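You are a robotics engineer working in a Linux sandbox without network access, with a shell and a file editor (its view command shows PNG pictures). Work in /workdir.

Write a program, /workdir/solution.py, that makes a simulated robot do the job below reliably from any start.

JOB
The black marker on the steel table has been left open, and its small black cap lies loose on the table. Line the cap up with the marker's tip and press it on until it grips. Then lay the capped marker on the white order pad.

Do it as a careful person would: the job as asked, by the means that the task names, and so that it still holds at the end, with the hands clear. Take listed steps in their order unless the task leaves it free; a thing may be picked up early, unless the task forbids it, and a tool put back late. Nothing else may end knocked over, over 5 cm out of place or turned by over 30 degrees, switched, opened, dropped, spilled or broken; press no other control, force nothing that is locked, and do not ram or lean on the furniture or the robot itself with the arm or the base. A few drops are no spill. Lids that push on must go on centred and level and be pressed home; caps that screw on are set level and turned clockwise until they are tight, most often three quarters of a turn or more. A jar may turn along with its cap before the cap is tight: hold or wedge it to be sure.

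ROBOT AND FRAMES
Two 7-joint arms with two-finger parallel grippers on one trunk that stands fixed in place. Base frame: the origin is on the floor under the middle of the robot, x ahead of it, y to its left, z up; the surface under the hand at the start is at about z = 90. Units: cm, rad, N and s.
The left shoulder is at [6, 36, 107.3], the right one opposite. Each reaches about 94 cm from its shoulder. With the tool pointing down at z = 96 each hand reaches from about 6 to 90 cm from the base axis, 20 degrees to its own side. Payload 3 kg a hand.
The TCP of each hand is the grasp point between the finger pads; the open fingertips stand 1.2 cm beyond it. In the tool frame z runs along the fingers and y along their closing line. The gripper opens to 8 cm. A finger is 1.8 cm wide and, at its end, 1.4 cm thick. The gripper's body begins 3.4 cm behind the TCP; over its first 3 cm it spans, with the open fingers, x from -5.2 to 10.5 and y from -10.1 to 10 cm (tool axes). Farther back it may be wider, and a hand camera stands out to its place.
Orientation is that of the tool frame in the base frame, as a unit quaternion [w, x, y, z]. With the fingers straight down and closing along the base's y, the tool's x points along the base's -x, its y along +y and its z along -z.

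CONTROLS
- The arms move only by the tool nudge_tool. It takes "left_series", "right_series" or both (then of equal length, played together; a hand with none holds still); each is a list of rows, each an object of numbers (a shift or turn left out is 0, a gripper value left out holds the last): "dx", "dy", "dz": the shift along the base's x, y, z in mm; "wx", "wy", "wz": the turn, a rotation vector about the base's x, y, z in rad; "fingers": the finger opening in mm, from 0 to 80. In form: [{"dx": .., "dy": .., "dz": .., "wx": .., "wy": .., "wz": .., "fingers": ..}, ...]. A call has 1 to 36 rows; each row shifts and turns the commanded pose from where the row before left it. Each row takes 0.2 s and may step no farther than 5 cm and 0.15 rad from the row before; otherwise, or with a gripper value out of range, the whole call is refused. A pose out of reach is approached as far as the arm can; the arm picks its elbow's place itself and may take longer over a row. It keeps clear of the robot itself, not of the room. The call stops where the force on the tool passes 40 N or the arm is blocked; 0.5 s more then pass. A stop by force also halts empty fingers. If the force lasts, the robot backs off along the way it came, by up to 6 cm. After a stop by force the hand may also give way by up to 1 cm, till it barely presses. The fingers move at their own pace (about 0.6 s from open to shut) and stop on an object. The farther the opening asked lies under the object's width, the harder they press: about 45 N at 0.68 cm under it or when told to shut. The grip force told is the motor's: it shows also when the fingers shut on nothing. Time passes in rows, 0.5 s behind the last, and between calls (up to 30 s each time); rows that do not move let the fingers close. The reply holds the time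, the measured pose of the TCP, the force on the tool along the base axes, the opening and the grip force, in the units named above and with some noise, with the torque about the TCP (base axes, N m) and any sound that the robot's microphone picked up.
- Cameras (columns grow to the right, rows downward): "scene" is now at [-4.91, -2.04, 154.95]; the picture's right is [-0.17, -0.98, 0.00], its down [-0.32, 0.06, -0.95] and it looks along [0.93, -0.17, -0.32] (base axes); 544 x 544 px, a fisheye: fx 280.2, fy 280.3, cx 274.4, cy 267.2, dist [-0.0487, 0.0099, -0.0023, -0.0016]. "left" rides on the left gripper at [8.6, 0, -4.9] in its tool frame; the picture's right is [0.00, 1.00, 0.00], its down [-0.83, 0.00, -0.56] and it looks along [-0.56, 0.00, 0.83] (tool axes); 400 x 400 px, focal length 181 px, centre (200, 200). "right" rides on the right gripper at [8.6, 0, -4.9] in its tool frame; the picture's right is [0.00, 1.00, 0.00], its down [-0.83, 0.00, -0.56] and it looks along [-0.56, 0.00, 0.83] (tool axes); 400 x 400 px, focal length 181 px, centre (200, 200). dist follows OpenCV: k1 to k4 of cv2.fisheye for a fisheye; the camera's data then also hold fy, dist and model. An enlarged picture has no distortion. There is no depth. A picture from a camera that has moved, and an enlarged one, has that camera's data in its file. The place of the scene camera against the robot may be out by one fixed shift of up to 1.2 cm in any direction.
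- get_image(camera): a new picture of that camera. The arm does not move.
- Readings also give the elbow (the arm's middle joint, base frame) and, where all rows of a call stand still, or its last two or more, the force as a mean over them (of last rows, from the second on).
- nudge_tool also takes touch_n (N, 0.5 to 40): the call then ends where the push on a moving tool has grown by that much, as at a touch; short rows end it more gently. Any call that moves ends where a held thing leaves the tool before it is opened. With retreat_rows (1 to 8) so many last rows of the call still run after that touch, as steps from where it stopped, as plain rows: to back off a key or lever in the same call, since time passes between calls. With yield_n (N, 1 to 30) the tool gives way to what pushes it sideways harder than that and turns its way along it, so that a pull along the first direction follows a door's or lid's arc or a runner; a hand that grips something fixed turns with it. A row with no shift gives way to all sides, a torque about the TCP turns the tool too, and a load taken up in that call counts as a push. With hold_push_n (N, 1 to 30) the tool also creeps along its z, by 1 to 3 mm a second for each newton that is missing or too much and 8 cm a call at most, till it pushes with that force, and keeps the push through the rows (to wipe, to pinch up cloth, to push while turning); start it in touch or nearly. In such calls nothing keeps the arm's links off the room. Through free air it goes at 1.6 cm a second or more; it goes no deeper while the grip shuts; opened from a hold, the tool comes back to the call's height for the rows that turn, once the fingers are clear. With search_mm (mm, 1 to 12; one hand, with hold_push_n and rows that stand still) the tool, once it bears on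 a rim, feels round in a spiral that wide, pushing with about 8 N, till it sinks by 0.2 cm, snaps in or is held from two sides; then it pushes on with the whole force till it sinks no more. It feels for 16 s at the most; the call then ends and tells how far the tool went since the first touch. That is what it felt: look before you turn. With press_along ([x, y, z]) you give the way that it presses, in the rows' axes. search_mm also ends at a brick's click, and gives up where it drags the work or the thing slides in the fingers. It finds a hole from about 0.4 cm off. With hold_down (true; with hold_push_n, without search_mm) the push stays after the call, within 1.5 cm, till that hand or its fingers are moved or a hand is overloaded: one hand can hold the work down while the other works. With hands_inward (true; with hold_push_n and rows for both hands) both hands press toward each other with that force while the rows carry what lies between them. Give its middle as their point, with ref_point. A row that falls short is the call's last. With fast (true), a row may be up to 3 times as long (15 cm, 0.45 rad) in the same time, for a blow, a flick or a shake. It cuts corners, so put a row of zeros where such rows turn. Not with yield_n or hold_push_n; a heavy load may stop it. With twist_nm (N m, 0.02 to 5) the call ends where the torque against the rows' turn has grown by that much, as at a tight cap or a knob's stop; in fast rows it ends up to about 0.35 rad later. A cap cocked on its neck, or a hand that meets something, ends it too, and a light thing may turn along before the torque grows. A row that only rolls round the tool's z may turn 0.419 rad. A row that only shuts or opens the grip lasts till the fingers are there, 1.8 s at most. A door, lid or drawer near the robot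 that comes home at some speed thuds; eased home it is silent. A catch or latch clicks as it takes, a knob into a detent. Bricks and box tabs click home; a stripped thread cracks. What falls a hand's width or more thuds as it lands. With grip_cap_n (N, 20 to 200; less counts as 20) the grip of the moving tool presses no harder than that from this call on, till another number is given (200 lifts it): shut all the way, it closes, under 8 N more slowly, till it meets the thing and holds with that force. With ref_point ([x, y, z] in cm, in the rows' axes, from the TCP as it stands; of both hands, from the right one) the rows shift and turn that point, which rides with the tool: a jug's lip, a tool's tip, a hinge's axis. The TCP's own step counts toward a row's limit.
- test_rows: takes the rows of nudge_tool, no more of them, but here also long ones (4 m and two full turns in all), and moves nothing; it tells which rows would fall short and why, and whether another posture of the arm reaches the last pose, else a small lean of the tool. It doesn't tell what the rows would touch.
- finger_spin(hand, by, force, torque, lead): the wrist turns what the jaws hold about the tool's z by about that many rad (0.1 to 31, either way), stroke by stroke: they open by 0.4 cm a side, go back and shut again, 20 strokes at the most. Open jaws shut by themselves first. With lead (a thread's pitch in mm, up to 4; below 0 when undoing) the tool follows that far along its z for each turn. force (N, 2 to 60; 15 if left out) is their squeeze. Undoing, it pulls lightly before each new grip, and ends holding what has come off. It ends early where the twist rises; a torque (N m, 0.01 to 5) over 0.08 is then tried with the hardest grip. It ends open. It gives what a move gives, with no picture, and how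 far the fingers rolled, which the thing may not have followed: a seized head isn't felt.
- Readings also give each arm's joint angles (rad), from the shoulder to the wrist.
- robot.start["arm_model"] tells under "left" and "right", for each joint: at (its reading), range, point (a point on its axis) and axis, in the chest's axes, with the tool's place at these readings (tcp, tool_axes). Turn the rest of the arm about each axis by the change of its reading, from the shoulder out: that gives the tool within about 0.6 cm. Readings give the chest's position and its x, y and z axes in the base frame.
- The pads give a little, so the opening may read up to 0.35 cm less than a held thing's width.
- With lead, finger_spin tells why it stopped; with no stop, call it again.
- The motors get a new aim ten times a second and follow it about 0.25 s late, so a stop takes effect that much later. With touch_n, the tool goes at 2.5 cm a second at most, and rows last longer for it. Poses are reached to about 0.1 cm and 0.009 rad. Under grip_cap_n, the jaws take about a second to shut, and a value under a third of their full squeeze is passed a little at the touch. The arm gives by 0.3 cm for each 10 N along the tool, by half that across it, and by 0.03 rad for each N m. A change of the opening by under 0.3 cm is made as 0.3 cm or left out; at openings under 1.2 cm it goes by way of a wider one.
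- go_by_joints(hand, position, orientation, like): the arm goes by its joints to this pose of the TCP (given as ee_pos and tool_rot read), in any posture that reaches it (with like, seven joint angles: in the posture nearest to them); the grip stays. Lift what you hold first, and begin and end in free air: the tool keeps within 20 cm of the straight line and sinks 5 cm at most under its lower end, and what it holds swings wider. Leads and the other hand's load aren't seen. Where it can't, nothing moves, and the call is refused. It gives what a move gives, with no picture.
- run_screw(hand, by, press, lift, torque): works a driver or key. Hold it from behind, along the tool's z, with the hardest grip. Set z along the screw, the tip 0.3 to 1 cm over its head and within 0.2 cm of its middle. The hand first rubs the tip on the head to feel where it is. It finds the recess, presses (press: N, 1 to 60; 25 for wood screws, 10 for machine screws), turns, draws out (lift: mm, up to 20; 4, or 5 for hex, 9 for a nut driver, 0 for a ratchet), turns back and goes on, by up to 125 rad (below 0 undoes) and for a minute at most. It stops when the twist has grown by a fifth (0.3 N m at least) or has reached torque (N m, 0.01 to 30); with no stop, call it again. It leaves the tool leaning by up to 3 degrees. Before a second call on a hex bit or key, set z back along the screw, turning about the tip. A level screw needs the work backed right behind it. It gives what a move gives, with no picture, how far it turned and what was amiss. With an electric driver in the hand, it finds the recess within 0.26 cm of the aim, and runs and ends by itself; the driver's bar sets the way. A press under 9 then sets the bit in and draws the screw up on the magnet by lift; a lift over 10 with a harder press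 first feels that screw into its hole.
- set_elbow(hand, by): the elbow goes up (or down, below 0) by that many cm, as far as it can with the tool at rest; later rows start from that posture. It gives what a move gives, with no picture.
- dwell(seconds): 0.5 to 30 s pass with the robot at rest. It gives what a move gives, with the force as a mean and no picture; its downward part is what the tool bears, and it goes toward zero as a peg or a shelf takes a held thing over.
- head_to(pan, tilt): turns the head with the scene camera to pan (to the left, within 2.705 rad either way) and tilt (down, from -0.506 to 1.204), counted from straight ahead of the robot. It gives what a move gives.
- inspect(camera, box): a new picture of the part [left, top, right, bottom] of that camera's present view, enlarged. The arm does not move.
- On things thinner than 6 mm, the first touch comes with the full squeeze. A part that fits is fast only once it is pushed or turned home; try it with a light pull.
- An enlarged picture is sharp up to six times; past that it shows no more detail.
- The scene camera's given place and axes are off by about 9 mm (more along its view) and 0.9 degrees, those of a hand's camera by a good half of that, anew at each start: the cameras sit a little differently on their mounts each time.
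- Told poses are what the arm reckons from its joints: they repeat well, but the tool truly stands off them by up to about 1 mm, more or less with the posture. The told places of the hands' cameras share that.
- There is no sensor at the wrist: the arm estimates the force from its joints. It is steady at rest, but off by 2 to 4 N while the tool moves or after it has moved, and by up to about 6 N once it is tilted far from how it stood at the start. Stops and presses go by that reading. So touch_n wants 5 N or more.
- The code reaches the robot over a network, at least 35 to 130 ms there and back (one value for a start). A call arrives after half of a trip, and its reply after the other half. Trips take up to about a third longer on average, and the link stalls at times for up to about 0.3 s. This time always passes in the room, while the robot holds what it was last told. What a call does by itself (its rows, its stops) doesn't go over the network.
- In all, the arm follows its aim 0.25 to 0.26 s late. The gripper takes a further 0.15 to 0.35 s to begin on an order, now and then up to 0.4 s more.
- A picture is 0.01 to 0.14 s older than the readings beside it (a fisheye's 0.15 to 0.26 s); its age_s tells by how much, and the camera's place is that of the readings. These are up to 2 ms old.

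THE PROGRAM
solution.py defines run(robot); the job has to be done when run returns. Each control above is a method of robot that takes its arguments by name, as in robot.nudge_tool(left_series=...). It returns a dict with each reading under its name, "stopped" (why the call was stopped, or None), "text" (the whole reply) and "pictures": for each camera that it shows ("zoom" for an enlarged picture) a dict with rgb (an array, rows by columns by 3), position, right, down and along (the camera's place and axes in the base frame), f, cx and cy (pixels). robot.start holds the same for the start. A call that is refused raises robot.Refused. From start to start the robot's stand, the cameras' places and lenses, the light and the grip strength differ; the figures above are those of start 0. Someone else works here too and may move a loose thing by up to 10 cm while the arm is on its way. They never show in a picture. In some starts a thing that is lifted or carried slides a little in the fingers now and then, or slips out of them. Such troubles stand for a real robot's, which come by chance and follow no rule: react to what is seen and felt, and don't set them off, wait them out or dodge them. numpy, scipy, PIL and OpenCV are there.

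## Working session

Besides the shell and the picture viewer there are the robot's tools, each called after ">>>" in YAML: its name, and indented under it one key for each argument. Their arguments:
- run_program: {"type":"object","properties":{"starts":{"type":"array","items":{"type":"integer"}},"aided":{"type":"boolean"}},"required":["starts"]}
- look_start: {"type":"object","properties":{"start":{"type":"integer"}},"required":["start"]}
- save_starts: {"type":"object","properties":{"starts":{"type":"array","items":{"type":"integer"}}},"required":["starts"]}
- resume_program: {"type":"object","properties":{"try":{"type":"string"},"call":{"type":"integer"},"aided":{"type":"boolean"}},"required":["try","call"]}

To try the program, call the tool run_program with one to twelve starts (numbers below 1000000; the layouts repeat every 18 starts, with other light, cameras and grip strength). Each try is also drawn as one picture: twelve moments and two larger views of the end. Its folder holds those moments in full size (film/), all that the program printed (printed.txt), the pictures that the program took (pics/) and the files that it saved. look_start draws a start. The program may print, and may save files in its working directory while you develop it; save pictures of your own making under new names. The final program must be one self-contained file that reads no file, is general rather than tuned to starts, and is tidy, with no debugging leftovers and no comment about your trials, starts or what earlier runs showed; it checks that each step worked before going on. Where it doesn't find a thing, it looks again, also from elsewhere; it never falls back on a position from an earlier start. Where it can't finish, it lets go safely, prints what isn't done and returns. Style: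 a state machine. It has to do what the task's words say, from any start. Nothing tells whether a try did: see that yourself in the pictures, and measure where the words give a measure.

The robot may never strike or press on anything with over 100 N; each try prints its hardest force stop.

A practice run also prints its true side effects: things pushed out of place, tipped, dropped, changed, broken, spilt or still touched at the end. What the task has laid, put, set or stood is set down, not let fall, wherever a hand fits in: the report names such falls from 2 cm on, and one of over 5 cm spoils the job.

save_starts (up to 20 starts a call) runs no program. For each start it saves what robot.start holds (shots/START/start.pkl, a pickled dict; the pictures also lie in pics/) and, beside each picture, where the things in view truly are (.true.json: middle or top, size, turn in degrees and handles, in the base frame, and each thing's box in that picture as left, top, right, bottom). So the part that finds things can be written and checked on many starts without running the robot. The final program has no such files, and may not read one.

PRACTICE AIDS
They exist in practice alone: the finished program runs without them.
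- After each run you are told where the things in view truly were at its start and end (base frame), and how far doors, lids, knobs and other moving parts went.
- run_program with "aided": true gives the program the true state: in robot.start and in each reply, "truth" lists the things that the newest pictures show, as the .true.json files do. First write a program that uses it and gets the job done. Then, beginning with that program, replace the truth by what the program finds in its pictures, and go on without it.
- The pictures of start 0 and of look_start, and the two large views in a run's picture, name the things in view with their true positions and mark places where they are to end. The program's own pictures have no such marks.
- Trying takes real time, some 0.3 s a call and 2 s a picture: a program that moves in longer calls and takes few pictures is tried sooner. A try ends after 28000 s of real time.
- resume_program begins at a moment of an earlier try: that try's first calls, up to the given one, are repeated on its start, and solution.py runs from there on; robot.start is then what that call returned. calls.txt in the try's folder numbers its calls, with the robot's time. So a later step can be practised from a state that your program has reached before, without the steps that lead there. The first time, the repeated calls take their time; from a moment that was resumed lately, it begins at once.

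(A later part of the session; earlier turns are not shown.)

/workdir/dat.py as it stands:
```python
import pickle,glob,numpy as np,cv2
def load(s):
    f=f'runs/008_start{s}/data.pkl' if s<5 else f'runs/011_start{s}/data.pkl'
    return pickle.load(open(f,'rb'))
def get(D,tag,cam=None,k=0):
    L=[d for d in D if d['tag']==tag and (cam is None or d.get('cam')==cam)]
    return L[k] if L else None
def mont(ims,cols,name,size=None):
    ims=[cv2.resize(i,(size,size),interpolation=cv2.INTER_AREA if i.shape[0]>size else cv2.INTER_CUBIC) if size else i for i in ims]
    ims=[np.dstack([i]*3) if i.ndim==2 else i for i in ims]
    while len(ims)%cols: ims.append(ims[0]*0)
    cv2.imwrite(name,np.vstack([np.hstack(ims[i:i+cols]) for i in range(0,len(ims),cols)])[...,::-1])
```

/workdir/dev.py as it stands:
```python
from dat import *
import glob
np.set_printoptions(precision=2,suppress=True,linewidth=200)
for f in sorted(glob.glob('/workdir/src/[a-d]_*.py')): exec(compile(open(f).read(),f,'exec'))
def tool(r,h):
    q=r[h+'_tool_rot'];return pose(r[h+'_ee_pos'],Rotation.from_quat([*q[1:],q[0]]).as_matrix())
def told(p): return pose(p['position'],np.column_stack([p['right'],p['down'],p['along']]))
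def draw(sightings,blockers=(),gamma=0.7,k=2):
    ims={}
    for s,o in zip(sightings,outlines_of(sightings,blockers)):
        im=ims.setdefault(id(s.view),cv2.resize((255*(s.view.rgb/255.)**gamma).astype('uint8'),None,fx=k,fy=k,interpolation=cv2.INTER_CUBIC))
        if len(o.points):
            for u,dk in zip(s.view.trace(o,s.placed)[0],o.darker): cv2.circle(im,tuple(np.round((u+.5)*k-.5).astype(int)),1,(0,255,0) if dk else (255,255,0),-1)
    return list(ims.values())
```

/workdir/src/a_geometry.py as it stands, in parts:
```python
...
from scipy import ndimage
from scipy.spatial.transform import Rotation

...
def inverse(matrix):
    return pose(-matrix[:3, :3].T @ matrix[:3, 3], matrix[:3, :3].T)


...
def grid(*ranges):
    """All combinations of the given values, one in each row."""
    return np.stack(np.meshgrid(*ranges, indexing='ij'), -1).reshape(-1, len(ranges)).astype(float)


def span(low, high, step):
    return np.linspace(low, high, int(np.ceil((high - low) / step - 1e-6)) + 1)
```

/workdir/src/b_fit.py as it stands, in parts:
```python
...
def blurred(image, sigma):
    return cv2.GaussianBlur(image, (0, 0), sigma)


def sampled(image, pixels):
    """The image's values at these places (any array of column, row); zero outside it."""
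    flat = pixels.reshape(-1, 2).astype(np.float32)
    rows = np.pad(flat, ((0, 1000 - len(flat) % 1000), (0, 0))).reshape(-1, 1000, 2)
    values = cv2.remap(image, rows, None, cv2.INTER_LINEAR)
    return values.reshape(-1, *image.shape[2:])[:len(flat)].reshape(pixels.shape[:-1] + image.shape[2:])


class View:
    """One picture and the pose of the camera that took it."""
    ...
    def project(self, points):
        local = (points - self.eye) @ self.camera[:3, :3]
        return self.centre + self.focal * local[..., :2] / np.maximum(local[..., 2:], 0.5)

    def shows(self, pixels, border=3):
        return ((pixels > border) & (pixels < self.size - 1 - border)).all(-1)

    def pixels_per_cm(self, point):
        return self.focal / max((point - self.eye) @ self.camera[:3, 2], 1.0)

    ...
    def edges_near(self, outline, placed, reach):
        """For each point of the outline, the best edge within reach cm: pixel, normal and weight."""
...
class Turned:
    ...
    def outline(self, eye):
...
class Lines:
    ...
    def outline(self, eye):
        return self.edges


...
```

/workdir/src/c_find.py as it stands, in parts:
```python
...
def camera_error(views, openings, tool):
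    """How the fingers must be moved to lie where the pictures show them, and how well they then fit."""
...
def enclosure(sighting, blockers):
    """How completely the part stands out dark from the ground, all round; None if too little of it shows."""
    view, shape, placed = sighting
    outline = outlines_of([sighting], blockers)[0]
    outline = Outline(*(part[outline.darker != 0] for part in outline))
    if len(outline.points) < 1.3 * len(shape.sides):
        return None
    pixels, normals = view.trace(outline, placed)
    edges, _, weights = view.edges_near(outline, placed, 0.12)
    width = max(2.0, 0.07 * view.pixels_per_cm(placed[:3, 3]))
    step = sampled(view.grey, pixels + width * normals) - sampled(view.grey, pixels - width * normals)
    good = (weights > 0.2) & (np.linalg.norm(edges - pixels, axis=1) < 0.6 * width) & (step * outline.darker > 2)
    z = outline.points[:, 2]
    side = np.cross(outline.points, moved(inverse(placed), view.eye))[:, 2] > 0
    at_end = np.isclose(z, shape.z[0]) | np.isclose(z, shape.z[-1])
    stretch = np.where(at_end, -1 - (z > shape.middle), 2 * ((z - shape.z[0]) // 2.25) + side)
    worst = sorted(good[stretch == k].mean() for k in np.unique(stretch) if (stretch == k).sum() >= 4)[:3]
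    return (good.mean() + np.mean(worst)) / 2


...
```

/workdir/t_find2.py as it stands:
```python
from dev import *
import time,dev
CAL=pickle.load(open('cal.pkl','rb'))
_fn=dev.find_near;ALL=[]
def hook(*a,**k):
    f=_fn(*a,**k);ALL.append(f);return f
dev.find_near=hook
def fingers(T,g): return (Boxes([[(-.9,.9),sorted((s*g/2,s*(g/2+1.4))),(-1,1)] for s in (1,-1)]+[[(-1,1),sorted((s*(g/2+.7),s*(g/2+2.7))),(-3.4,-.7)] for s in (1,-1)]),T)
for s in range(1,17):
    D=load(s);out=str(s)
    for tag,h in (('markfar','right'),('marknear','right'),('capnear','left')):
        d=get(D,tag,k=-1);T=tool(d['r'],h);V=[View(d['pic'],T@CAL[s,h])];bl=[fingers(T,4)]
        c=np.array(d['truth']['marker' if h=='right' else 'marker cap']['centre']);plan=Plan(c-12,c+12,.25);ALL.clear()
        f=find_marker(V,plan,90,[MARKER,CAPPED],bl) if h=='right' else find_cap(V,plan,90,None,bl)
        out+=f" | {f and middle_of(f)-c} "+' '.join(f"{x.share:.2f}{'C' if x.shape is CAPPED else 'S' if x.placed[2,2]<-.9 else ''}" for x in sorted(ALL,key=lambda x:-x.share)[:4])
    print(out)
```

View /tmp/a.png

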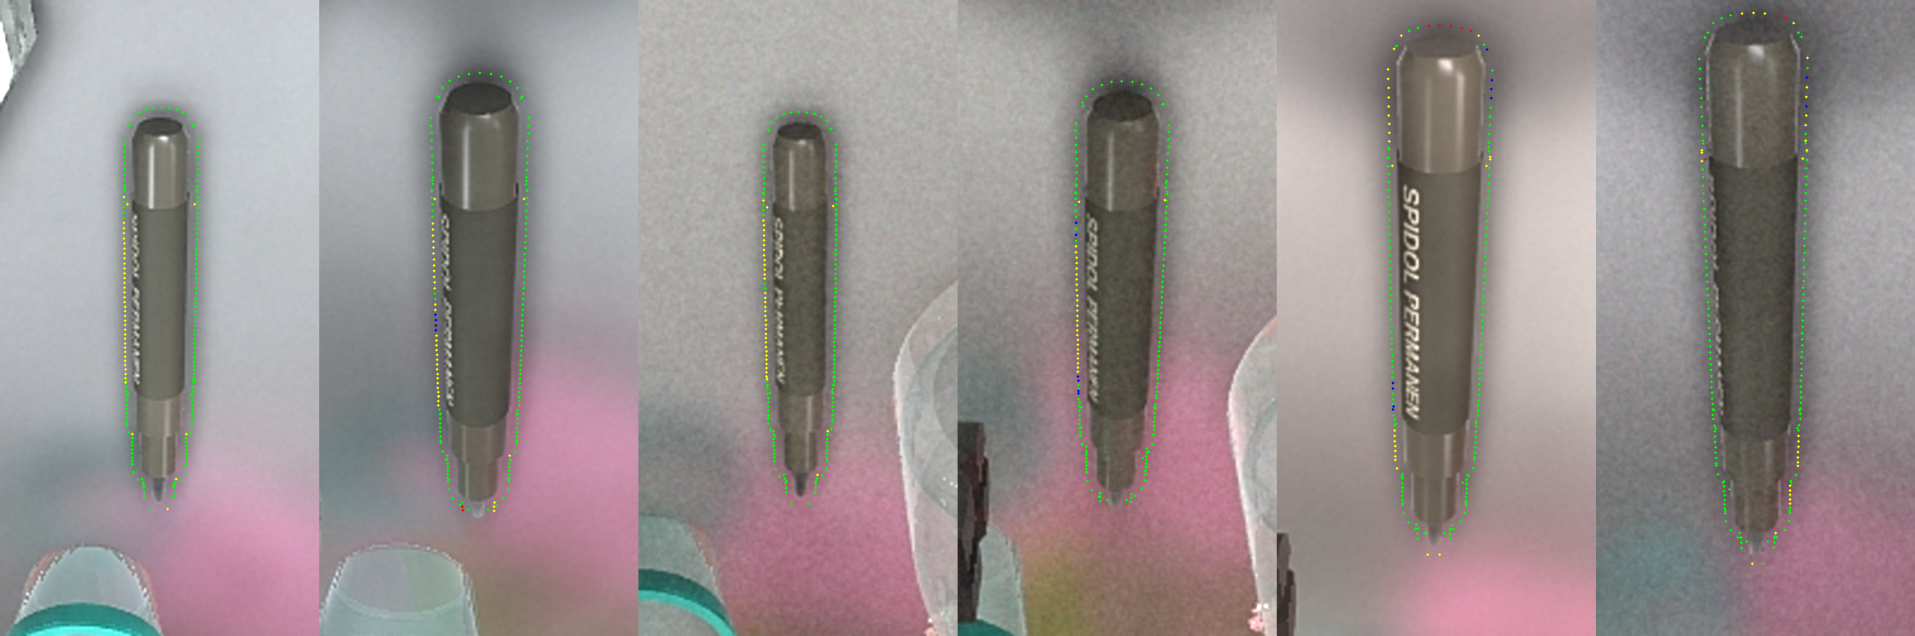

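```bash
cd /workdir; python - <<'E'
s=open('src/c_find.py').read()
a=s.index("    edges, _, weights = view.edges_near(outline, placed, 0.12)");b=s.index("    z = outline.points[:, 2]")
s=s[:a]+'''    width = max(1.5, 0.06 * view.pixels_per_cm(placed[:3, 3]))
    profile = sampled(view.grey, pixels[:, None] + (normals * outline.darker[:, None])[:, None]
                      * width * span(-3, 3, 0.5)[:, None])
    sharp = np.abs(np.diff(profile[:, 3:10], 2)).max(1) > (0.25 + 0.25 * view.noise) * width / 1.5
    good = sharp & (profile[:, 6:10].max(1) - profile[:, 2:7].min(1) > 3 + 3 * view.noise) \\
        & (profile[:, 8:].mean(1) > profile[:, :5].min(1))
'''+s[b:]
open('src/c_find.py','w').write(s)
E
python t_find2.py
cat > src/d_room.py <<'E'
def stereo_points(views):
    """Points on the edges in the first view; the others come in pairs taken to either side of it."""
    first = views[0]
    details = [np.arctan((blurred(view.grey, 0.5) - blurred(view.grey, 2.5)) / 6) for view in views]
    pixels = grid(np.arange(first.size[1]), np.arange(first.size[0]))[:, ::-1].reshape(*first.size[::-1], 2)
    rays = np.dstack([(pixels - first.centre) / first.focal, np.ones(first.grey.shape)]) @ first.camera[:3, :3].T
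    nearness = np.linspace(0.002, 1 / 14, 160)
    costs = np.zeros((len(nearness), *first.grey.shape), np.float32)
    for cost, near in zip(costs, nearness):
        misfits = []
        for view, detail in zip(views[1:], details[1:]):
            places = view.project(first.eye + rays / near).astype(np.float32)
            seen = cv2.remap(detail, places, None, cv2.INTER_LINEAR, borderValue=9)
            misfits.append(blurred(np.minimum((seen - details[0]) ** 2, 1), 1.8))
        for one, other in zip(misfits[::2], misfits[1::2]):
            cost += 0.4 * np.minimum(one, other) + 0.05 * (one + other)
    best = costs.argmin(0)
    lowest = costs.min(0)
    rival = np.where(np.abs(np.arange(len(nearness))[:, None, None] - best) > 6, costs, np.inf).min(0)
    texture = blurred(details[0] ** 2, 1.8)
    sure = (lowest < 0.4 * rival) & (lowest < 0.3 * texture) & (np.abs(details[0]) > 0.12 + 0.1 * first.noise)
    sure &= first.shows(pixels, 6) & (best > 0) & (best < len(nearness) - 1)
    before, after = (np.take_along_axis(costs, np.clip(best + k, 0, len(costs) - 1)[None], 0)[0] for k in (-1, 1))
    exact = best + 0.5 * (before - after) / np.maximum(before - 2 * lowest + after, 1e-9)
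    points = first.eye + rays[sure] / np.interp(exact[sure], np.arange(len(nearness)), nearness)[:, None]
    return points[[len(near) >= 12 for near in cKDTree(points).query_ball_point(points, 1.0)]]


E
sed -i 's/^from scipy.spatial.transform/from scipy.spatial import cKDTree\nfrom scipy.spatial.transform/' src/a_geometry.py
cat > t_st.py <<'E'
from dev import *
import time
ims=[];OUT={}
for s in (6,7,5,12):
    D=pickle.load(open(f'runs/012_start{s}/data.pkl','rb'));P=[];VV={}
    for h in ('left','right'):
        ds=[get(D,t,h) for t in ('fingerL','fingerR')];T=tool(ds[0]['r'],h)
        share,E=camera_error([View(d['pic'],told(d['pic'])) for d in ds],[8,8],T);M=inverse(T)@inverse(E)@told(ds[0]['pic'])
        V=[View(d['pic'],tool(d['r'],h)@M) for d in [get(D,'stereo',h,k) for k in (0,1,3,2,4)]];t0=time.time()
        P.append(stereo_points(V));print(s,h,len(P[-1]),round(time.time()-t0,1),[v.eye.round(1).tolist() for v in V[1:2]]);VV[h]=V
    OUT[s]=(P,VV)
    P=np.vstack(P);P=P[(P[:,2]>85)&(P[:,2]<125)];P=P[np.argsort(P[:,2])]
    im=np.zeros((560,800,3),'uint8');col=cv2.applyColorMap(np.clip((P[:,2]-87)*10,0,255).astype('uint8'),cv2.COLORMAP_TURBO)[:,0,::-1]
    for p,c in zip(P,col): cv2.circle(im,(int((50-p[1])*8),int((110-p[0])*8)),1,c.tolist(),-1)
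    for n,t in get(D,'stereo','right')['truth'].items():
        if n=='frosted bottle': cv2.circle(im,(int((50-t['centre'][1])*8),int((110-t['centre'][0])*8)),41,(255,255,255),1)
    ims.append(im)
mont(ims,2,'/tmp/a.png')
pickle.dump({s:o[0] for s,o in OUT.items()},open('cloud.pkl','wb'))
E
python t_st.py
```

```text
1 | [ 0.17 -0.09  0.27] 0.94 0.63 0.61C 0.60 | [ 0.18 -0.04  0.16] 0.85 0.61 0.60C 0.53C | [ 0.93  0.02 -0.78] 1.00 0.98S 0.80 0.59
2 | [ 0.12 -0.06  0.22] 0.99 0.82 0.65C 0.63 | [ 0.19 -0.04  0.13] 0.92 0.55 0.43C 0.42 | [ 0.8   0.06 -0.48] 0.98 0.98S 0.94 0.61
3 | [0.18 0.08 0.11] 1.00 0.79 0.67C 0.64C | [ 0.29  0.05 -0.  ] 0.84 0.57 0.48C 0.43C | [-0.05  0.    0.01] 0.98S 0.95 0.81 0.76
4 | [0.1  0.13 0.11] 1.00 0.75 0.60C 0.52 | [0.23 0.12 0.1 ] 0.90 0.61 0.47 0.45C | [ 0.17 -0.02 -0.  ] 0.97S 0.92 0.87 0.85
5 | [0.26 0.08 0.11] 1.00 0.78 0.74C 0.64C | [ 0.3   0.09 -0.01] 0.88 0.57 0.47C 0.41C | [0.05 0.02 0.05] 0.98S 0.94 0.94 0.77
6 | [0.2  0.09 0.16] 1.00 0.86 0.56C 0.55C | [0.33 0.09 0.12] 0.87 0.64 0.51 0.46C | [ 0.67 -0.05 -0.2 ] 0.98 0.98S 0.89 0.71
7 | [0.02 0.08 0.19] 1.00 0.79 0.74C 0.72C | [0.19 0.06 0.08] 0.79 0.60 0.51C 0.43C | [ 0.2  -0.1   0.22] 0.98S 0.94 0.81 0.69
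8 | [ 0.27 -0.02  0.07] 1.00 0.71 0.63C 0.54C | [ 0.31 -0.02  0.08] 0.94 0.75 0.60C 0.56C | [ 0.12 -0.03  0.04] 0.97S 0.97 0.92 0.62
9 | [0.23 0.02 0.09] 0.99 0.76C 0.73 0.64C | [ 0.25  0.01 -0.09] 0.95 0.70C 0.60 0.41C | [ 0.6  -0.06 -0.33] 1.00 0.98S 0.89 0.73
10 | [0.15 0.16 0.1 ] 0.99 0.78 0.71C 0.61C | [0.24 0.15 0.11] 0.93 0.62 0.50C 0.48 | [ 0.72  0.04 -0.54] 1.00 0.95S 0.95 0.59
11 | [0.1  0.14 0.17] 1.00 0.81 0.66C 0.65C | [0.22 0.01 0.1 ] 0.89 0.68 0.57C 0.43C | [0.08 0.01 0.12] 1.00S 1.00 1.00 0.75
12 | [0.11 0.02 0.02] 0.99 0.77 0.67C 0.60C | [0.23 0.07 0.03] 0.82 0.60 0.50C 0.40C | [ 0.88  0.05 -0.61] 0.98 0.98S 0.92 0.71
13 | [-3.2  -1.53  0.8 ] 0.82 0.76 0.70C 0.58C | [-0.09 -0.08  0.01] 0.82 0.63 0.61C 0.49C | [0.03 0.03 0.01] 0.98S 0.94 0.85 0.60
14 | [0.21 0.19 0.24] 0.94 0.81C 0.81 0.72C | [-0.79 -0.15  0.7 ] 0.89 0.74 0.68C 0.66C | [ 0.1  -0.08  0.05] 1.00S 1.00 1.00 0.75
15 | [0.22 0.21 0.3 ] 1.00 0.87 0.69C 0.59 | [0.27 0.11 0.14] 0.95 0.61 0.58 0.48C | [-0.   -0.02  0.  ] 1.00S 1.00 0.98 0.71
16 | [0.2  0.24 0.05] 1.00 0.83 0.78C 0.70C | [0.24 0.13 0.05] 0.92 0.60 0.51C 0.47 | [ 0.91  0.01 -0.82] 1.00 1.00 0.95S 0.78
6 left 40993 5.8 [[58.8, 14.1, 129.3]]
6 right 39070 3.8 [[58.5, -16.5, 129.9]]
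7 left 32144 3.8 [[58.5, 14.1, 129.7]]
7 right 29435 3.6 [[58.7, -15.9, 130.3]]
5 left 31905 3.7 [[58.5, 13.8, 130.0]]
5 right 27484 3.7 [[58.9, -16.0, 129.1]]
12 left 37959 3.6 [[59.0, 13.8, 129.6]]
12 right 27398 3.5 [[58.9, -15.8, 129.9]]
```

View /tmp/a.png

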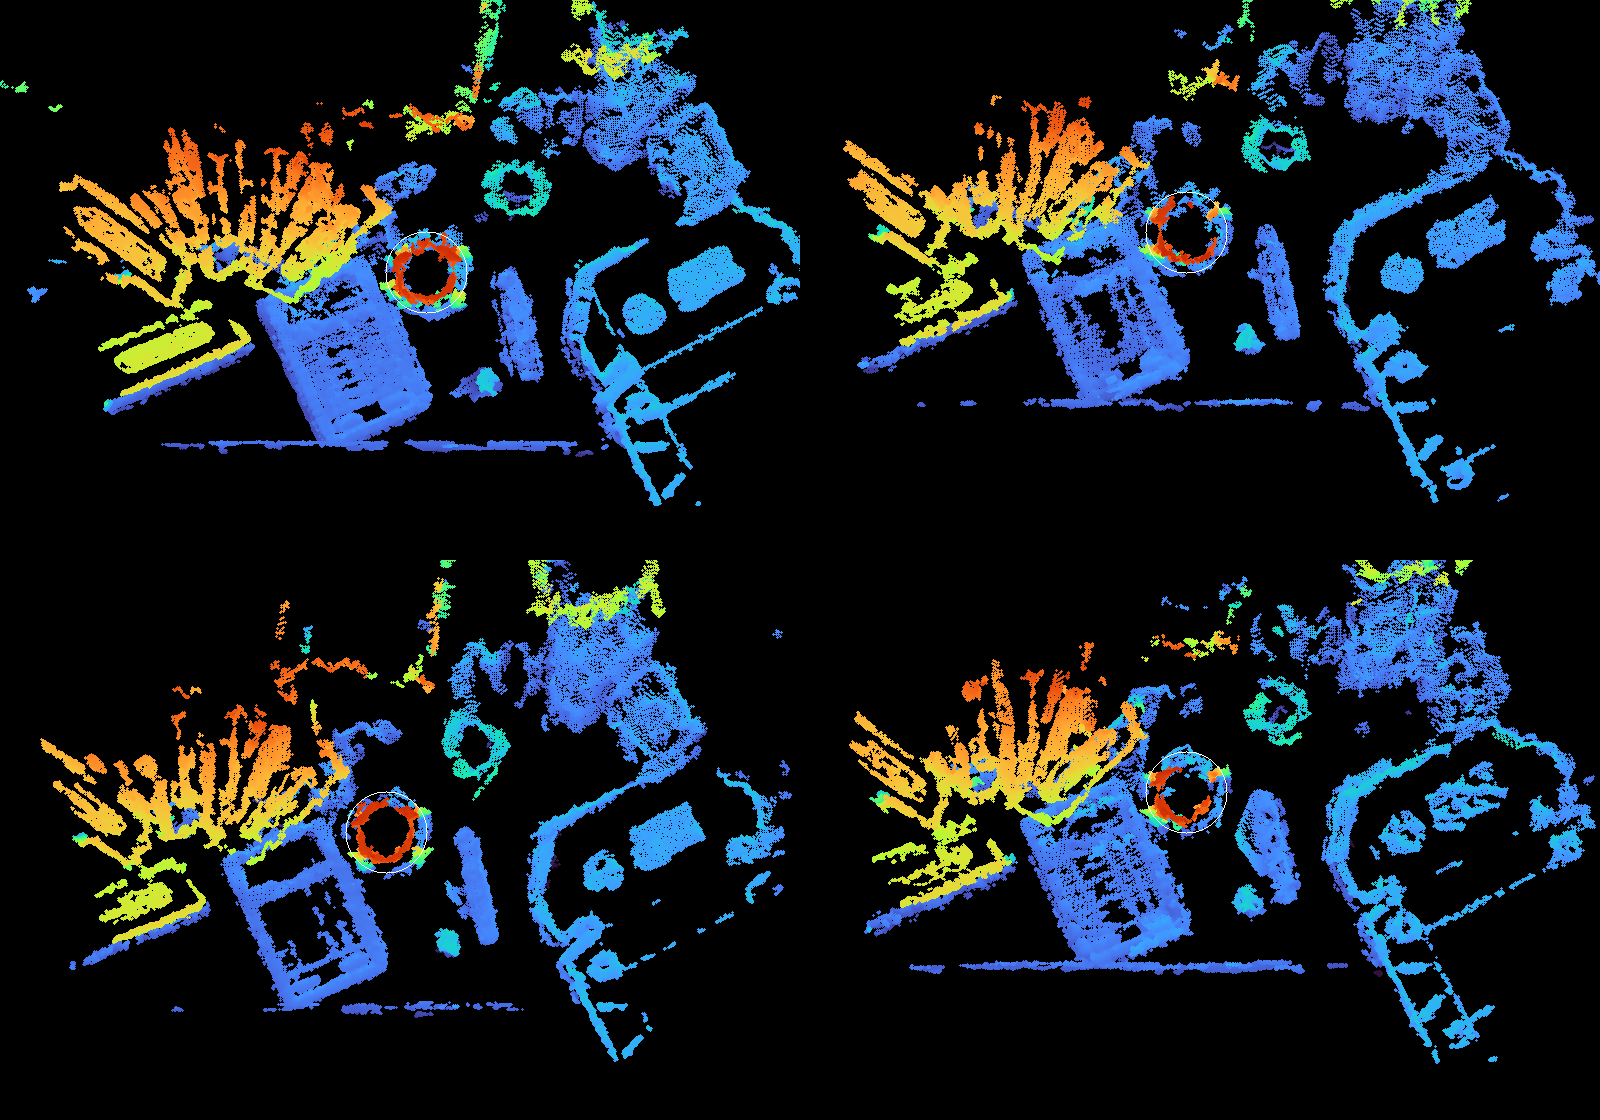

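```bash
cd /workdir; ls; ls src runs; wc -l src/*.py; cat src/a_geometry.py src/b_fit.py
```

```text
base.py
cal.pkl
cloud.pkl
collect.py
dat.py
dev.py
kin.py
meas.py
mont.py
pics
runs
shots
solution.py
src
start0
t_cal.py
t_dbg.py
t_find.py
t_find2.py
t_finger.py
t_finger2.py
t_list.py
t_mprof.py
t_prof.py
t_st.py
runs:
002_start0
003_start0
004_start0
005_start0
006_start0
007_start0
008_start1
008_start2
008_start3
008_start4
009_start2
010_start2
011_start10
011_start11
011_start12
011_start13
011_start14
011_start15
011_start16
011_start5
011_start6
011_start7
011_start8
011_start9
012_start12
012_start5
012_start6
012_start7

src:
a_geometry.py
b_fit.py
c_find.py
d_room.py
   75 src/a_geometry.py
  226 src/b_fit.py
  210 src/c_find.py
   28 src/d_room.py
  539 total
"""Caps the open marker and lays it on the order pad.

The left hand takes the cap and the right hand the marker. Every position comes from the two hand
cameras: the outlines of the parts are fitted to the edges in the pictures, and what stands around
them is mapped by stereo. Units are cm, rad and N; a pose is a 4 x 4 matrix.
"""
from collections import namedtuple

import cv2
import numpy as np
from scipy import ndimage
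from scipy.spatial import cKDTree
from scipy.spatial.transform import Rotation

# ---------------------------------------------------------------------------------------------
# Poses
# ---------------------------------------------------------------------------------------------
X, Y, Z = np.eye(3)


def unit(vectors):
    return vectors / np.maximum(np.linalg.norm(vectors, axis=-1, keepdims=True), 1e-9)


def pose(position=(0, 0, 0), rotation=np.eye(3)):
    matrix = np.eye(4)
    matrix[:3, :3], matrix[:3, 3] = rotation, position
    return matrix


def turn(vector):
    return pose(rotation=Rotation.from_rotvec(vector).as_matrix())


def motion(six):
    """A shift by the first three numbers with a turn by the last three."""
    return pose(six[:3]) @ turn(six[3:6])


def aimed(position, z_axis, x_axis):
    """The pose with this z axis whose x axis comes nearest to the given one."""
    z_axis = unit(np.asarray(z_axis, float))
    x_axis = unit(x_axis - z_axis * (x_axis @ z_axis))
    return pose(position, np.column_stack([x_axis, np.cross(z_axis, x_axis), z_axis]))


def level(heading):
    return np.array([np.cos(heading), np.sin(heading), 0.0])


def heading_of(vector):
    return np.arctan2(vector[1], vector[0])


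def inverse(matrix):
    return pose(-matrix[:3, :3].T @ matrix[:3, 3], matrix[:3, :3].T)


def moved(matrix, points):
    return np.asarray(points) @ matrix[:3, :3].T + matrix[:3, 3]


def turn_between(start, end):
    return Rotation.from_matrix(end[:3, :3] @ start[:3, :3].T).as_rotvec()


def grid(*ranges):
    """All combinations of the given values, one in each row."""
    return np.stack(np.meshgrid(*ranges, indexing='ij'), -1).reshape(-1, len(ranges)).astype(float)


def span(low, high, step):
    return np.linspace(low, high, int(np.ceil((high - low) / step - 1e-6)) + 1)


# ---------------------------------------------------------------------------------------------
# Pictures, and the fitting of outlines to them
# ---------------------------------------------------------------------------------------------
Outline = namedtuple('Outline', 'points across darker')
Outline.__doc__ = """Points on edges, the directions across them, and whether the side behind is darker (1),
brighter (-1) or either (0)."""


def blurred(image, sigma):
    return cv2.GaussianBlur(image, (0, 0), sigma)


def sampled(image, pixels):
    """The image's values at these places (any array of column, row); zero outside it."""
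    flat = pixels.reshape(-1, 2).astype(np.float32)
    rows = np.pad(flat, ((0, 1000 - len(flat) % 1000), (0, 0))).reshape(-1, 1000, 2)
    values = cv2.remap(image, rows, None, cv2.INTER_LINEAR)
    return values.reshape(-1, *image.shape[2:])[:len(flat)].reshape(pixels.shape[:-1] + image.shape[2:])


class View:
    """One picture and the pose of the camera that took it."""

    def __init__(self, picture, camera):
        self.camera = camera
        self.eye = camera[:3, 3]
        self.focal = picture['f']
        self.centre = np.array([picture['cx'], picture['cy']]) - 0.5
        self.rgb = blurred(np.asarray(picture['rgb'], np.float32)[..., :3], 0.9)
        self.size = np.array(self.rgb.shape[1::-1])
        self.grey = self.rgb.mean(2)
        d_row, d_column = np.gradient(self.rgb, axis=(0, 1))
        energy = (d_row ** 2 + d_column ** 2).mean(2)
        self.noise = max(0.3, np.sqrt(np.percentile(energy, 35)))
        slopes = np.dstack([d_column.mean(2), d_row.mean(2)]) * np.sqrt(energy)[..., None]
        directions = np.dstack([(d_column ** 2 - d_row ** 2).mean(2), 2 * (d_column * d_row).mean(2), slopes])
        self.directions = directions / (energy + (2 + 2 * self.noise) ** 2)[..., None]
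        self.softened = {}

    def project(self, points):
        local = (points - self.eye) @ self.camera[:3, :3]
        return self.centre + self.focal * local[..., :2] / np.maximum(local[..., 2:], 0.5)

    def shows(self, pixels, border=3):
        return ((pixels > border) & (pixels < self.size - 1 - border)).all(-1)

    def pixels_per_cm(self, point):
        return self.focal / max((point - self.eye) @ self.camera[:3, 2], 1.0)

    def trace(self, outline, placed):
        """Where a placed outline lies in the picture, and its normals there."""
        points = moved(placed, outline.points)
        across = outline.across @ placed[:3, :3].T
        along = unit(np.cross(across, points - self.eye))
        pixels = self.project(points)
        normals = unit(self.project(points + 0.01 * along) - pixels) @ [[0, 1], [-1, 0]]
        outward = ((self.project(points + 0.01 * across) - pixels) * normals).sum(-1, keepdims=True)
        return pixels, normals * np.sign(outward)

    def support(self, outline, placed, shifts, slack):
        """For each shift of the outline, how well edges of the same direction run within slack cm of it."""
        if not len(outline.points):
            return np.zeros(len(shifts))
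        points = moved(placed, outline.points)
        sigma = max(1, round(slack * self.pixels_per_cm(points.mean(0))))
        if sigma not in self.softened:
            soft = blurred(self.directions, sigma) - 0.7 * blurred(self.directions, 3 * sigma)
            self.softened[sigma] = soft * np.sqrt(sigma)
        nx, ny = self.trace(outline, placed)[1].T
        found = sampled(self.softened[sigma], self.project(points + shifts[:, None]))
        wanted = np.column_stack([nx * nx - ny * ny, 2 * nx * ny, outline.darker * nx, outline.darker * ny])
        return (found * wanted).sum(2).mean(1)

    def edges_near(self, outline, placed, reach):
        """For each point of the outline, the best edge within reach cm: pixel, normal and weight."""
        pixels, normals = self.trace(outline, placed)
        reach = max(2.5, reach * self.pixels_per_cm(moved(placed, outline.points.mean(0))))
        steps = np.arange(-int(reach) - 3, int(reach) + 4)
        beside = (normals @ [[0, 1], [-1, 0]])[:, None, None] * np.array([-3, -1.5, 0, 1.5, 3])[:, None]
        places = (pixels[:, None] + normals[:, None] * steps[:, None])[:, :, None] + beside
        profile = sampled(self.rgb, places).mean(2)
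        slope = (profile[:, 2:] - profile[:, :-2]) / 2
        strength = np.sqrt((slope ** 2).mean(2))
        before, peak, after = strength[:, :-2], strength[:, 1:-1], strength[:, 2:]
        steps = steps[2:-2]
        quality = peak / (peak + 1.5 + 2 * self.noise) * (peak >= before) * (peak > after)
        quality *= (peak > 0.5 + self.noise) & self.shows(places[:, 2:-2, 2])
        quality *= np.where(slope[:, 1:-1].mean(2) * outline.darker[:, None] < 0, 0.5, 1.0)
        best = np.arange(len(pixels)), (quality * np.exp(-0.7 * (steps / reach) ** 2)).argmax(1)
        bend = np.minimum(before[best] - 2 * peak[best] + after[best], -1e-6)
        offset = steps[best[1]] + np.clip(0.5 * (before[best] - after[best]) / bend, -0.5, 0.5)
        return pixels + normals * offset[:, None], normals, quality[best] * self.shows(pixels)


Sighting = namedtuple('Sighting', 'view shape placed')


def outlines_of(sightings, blockers=()):
    """The visible outline of each sighting; the others in its view and the blockers may hide parts."""
    outlines = []
    for sighting in sightings:
        others = [(other.shape, other.placed) for other in sightings
                  if other.view is sighting.view and other is not sighting]
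        outline = sighting.shape.outline(moved(inverse(sighting.placed), sighting.view.eye))
        points = moved(sighting.placed, outline.points)
        seen = sighting.view.shows(sighting.view.project(points))
        rays = points[:, None] + unit(sighting.view.eye - points)[:, None] * span(0.2, 9, 0.25)[:, None]
        for shape, placed in others + list(blockers):
            seen &= ~shape.contains(moved(inverse(placed), rays), 0.04).any(1)
        outlines.append(Outline(*(part[seen] for part in outline)))
    return outlines


def fit(sightings_at, spread, reaches, blockers=()):
    """Finds the numbers for which sightings_at(numbers) lies on the pictures' edges.

    spread says how far from zero each number is expected. Also returns, for each sighting, the share
    of its outline that found an edge.
    """
    spread = np.asarray(spread, float)
    numbers = np.zeros(len(spread))
    for reach in reaches:
        sightings = sightings_at(numbers)
        outlines = outlines_of(sightings, blockers)
        used = [k for k, outline in enumerate(outlines) if len(outline.points) >= 5]
        if not used:
            return numbers, np.zeros(len(sightings))
        edges = [sightings[k].view.edges_near(outlines[k], sightings[k].placed, reach) for k in used]
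        owner = np.concatenate([np.full(len(outlines[k].points), k) for k in used])
        targets, normals, weights = (np.concatenate(part) for part in zip(*edges))
        scale = np.array([max(0.7, 0.25 * reach * s.view.pixels_per_cm(s.placed[:3, 3])) for s in sightings])[owner]

        def misses(values):
            now = sightings_at(values)
            pixels = [now[k].view.project(moved(now[k].placed, outlines[k].points)) for k in used]
            return ((np.concatenate(pixels) - targets) * normals).sum(1) / scale

        miss = misses(numbers)
        slopes = np.column_stack([(misses(numbers + step) - miss) / 0.01 for step in 0.01 * np.diag(spread)])
        change = np.zeros(len(spread))
        for _ in range(6):
            weighted = slopes.T * (0.5 * weights / (1 + (miss + slopes @ change) ** 2 / 2))
            change = -np.linalg.solve(weighted @ slopes + np.eye(len(spread)), weighted @ miss + numbers / spread)
        numbers = numbers + change * spread
    on_edge = (np.abs(misses(numbers)) < 1.8) * np.minimum(1, weights / 0.4)
    return numbers, np.array([on_edge[owner == k].mean() if k in used else 0.0 for k in range(len(sightings))])


# ---------------------------------------------------------------------------------------------
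# Shapes
# ---------------------------------------------------------------------------------------------
class Turned:
    """A body of revolution about its z axis, given as (z, radius) from the blunt end to the working end."""

    def __init__(self, profile, rings=()):
        self.z, self.radius = np.array(profile, float).T
        self.length = float(self.z[-1] - self.z[0])
        self.middle = (self.z[0] + self.z[-1]) / 2
        sides = []
        for (z0, r0), (z1, r1) in zip(profile, profile[1:]):
            count = int((z1 - z0) / 0.16)
            sides += [(z0 + (z1 - z0) * t, r0 + (r1 - r0) * t, (r1 - r0) / (z1 - z0))
                      for t in (np.arange(count) + 0.5) / max(count, 1)]
        self.sides = np.array(sides)
        self.rings = np.array([(z, r, angle) for z, r in rings
                               for angle in np.linspace(0, 2 * np.pi, int(36 * r), endpoint=False)])

    def contains(self, points, margin=0.0):
        z = points[..., 2]
        within = (z > self.z[0] - margin) & (z < self.z[-1] + margin)
        return within & (np.hypot(points[..., 0], points[..., 1]) < np.interp(z, self.z, self.radius) + margin)

    def outline(self, eye):
        z, radius, slope = np.tile(self.sides, (2, 1)).T
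        cosine = (radius + slope * (eye[2] - z)) / max(np.hypot(eye[0], eye[1]), 1e-3)
        angle = heading_of(eye) + np.repeat([1, -1], len(self.sides)) * np.arccos(np.clip(cosine, -1, 1))
        points = np.column_stack([radius * np.cos(angle), radius * np.sin(angle), z])[np.abs(cosine) < 1]
        along = np.column_stack([slope * np.cos(angle), slope * np.sin(angle), z * 0 + 1])[np.abs(cosine) < 1]
        on_ring = np.arange(len(points) + len(self.rings)) >= len(points)
        z, radius, angle = self.rings.T
        points = np.vstack([points, np.column_stack([radius * np.cos(angle), radius * np.sin(angle), z])])
        along = np.vstack([along, np.column_stack([-np.sin(angle), np.cos(angle), z * 0])])
        to_eye = unit(eye - points)
        across = unit(np.cross(along, to_eye))
        depths = 0.05 * np.arange(1, 36) + 0.004 * np.arange(1, 36) ** 2
        rays = points[:, None] + to_eye[:, None] * np.concatenate([depths, [0], -depths])[:, None]
        ahead, behind = (self.contains(rays + side * across[:, None]).any(1) for side in (0.06, -0.06))
        hidden = self.contains(rays[:, :len(depths)], -0.015).any(1)
        clear = ~hidden & (np.linalg.norm(np.cross(unit(along), to_eye), axis=1) > 0.25)
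        seen = clear & (on_ring | (ahead != behind))
        return Outline(points[seen], across[seen], (behind.astype(int) - ahead)[seen])


class Lines:
    """Straight edges, each given as start, end, the direction across it and which side is darker."""

    def __init__(self, lines, step):
        parts = [(np.add(start, t * np.subtract(end, start)), across, darker) for start, end, across, darker in lines
                 for t in np.linspace(0, 1, int(np.linalg.norm(np.subtract(end, start)) / step) + 1)]
        self.edges = Outline(*(np.array(part, float) for part in zip(*parts)))

    def contains(self, points, margin=0.0):
        return np.zeros(points.shape[:-1], bool)

    def outline(self, eye):
        return self.edges


class Boxes:
    """A solid made of boxes, each given as its ranges in x, y and z."""

    def __init__(self, boxes):
        self.boxes = np.array(boxes, float)

    def distance(self, points):
        gaps = [np.maximum(np.abs(points - box.mean(1)) - np.ptp(box, axis=1) / 2, 0) for box in self.boxes]
        return np.min([np.linalg.norm(gap, axis=-1) for gap in gaps], axis=0)

    def contains(self, points, margin=0.0):
        return self.distance(points) <= margin

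    def surface(self, step):
        points = [(grid(*(span(low, high, step) for low, high in box)), box) for box in self.boxes]
        return np.vstack([p[np.isclose(p[:, :, None], box).any((1, 2))] for p, box in points])
```

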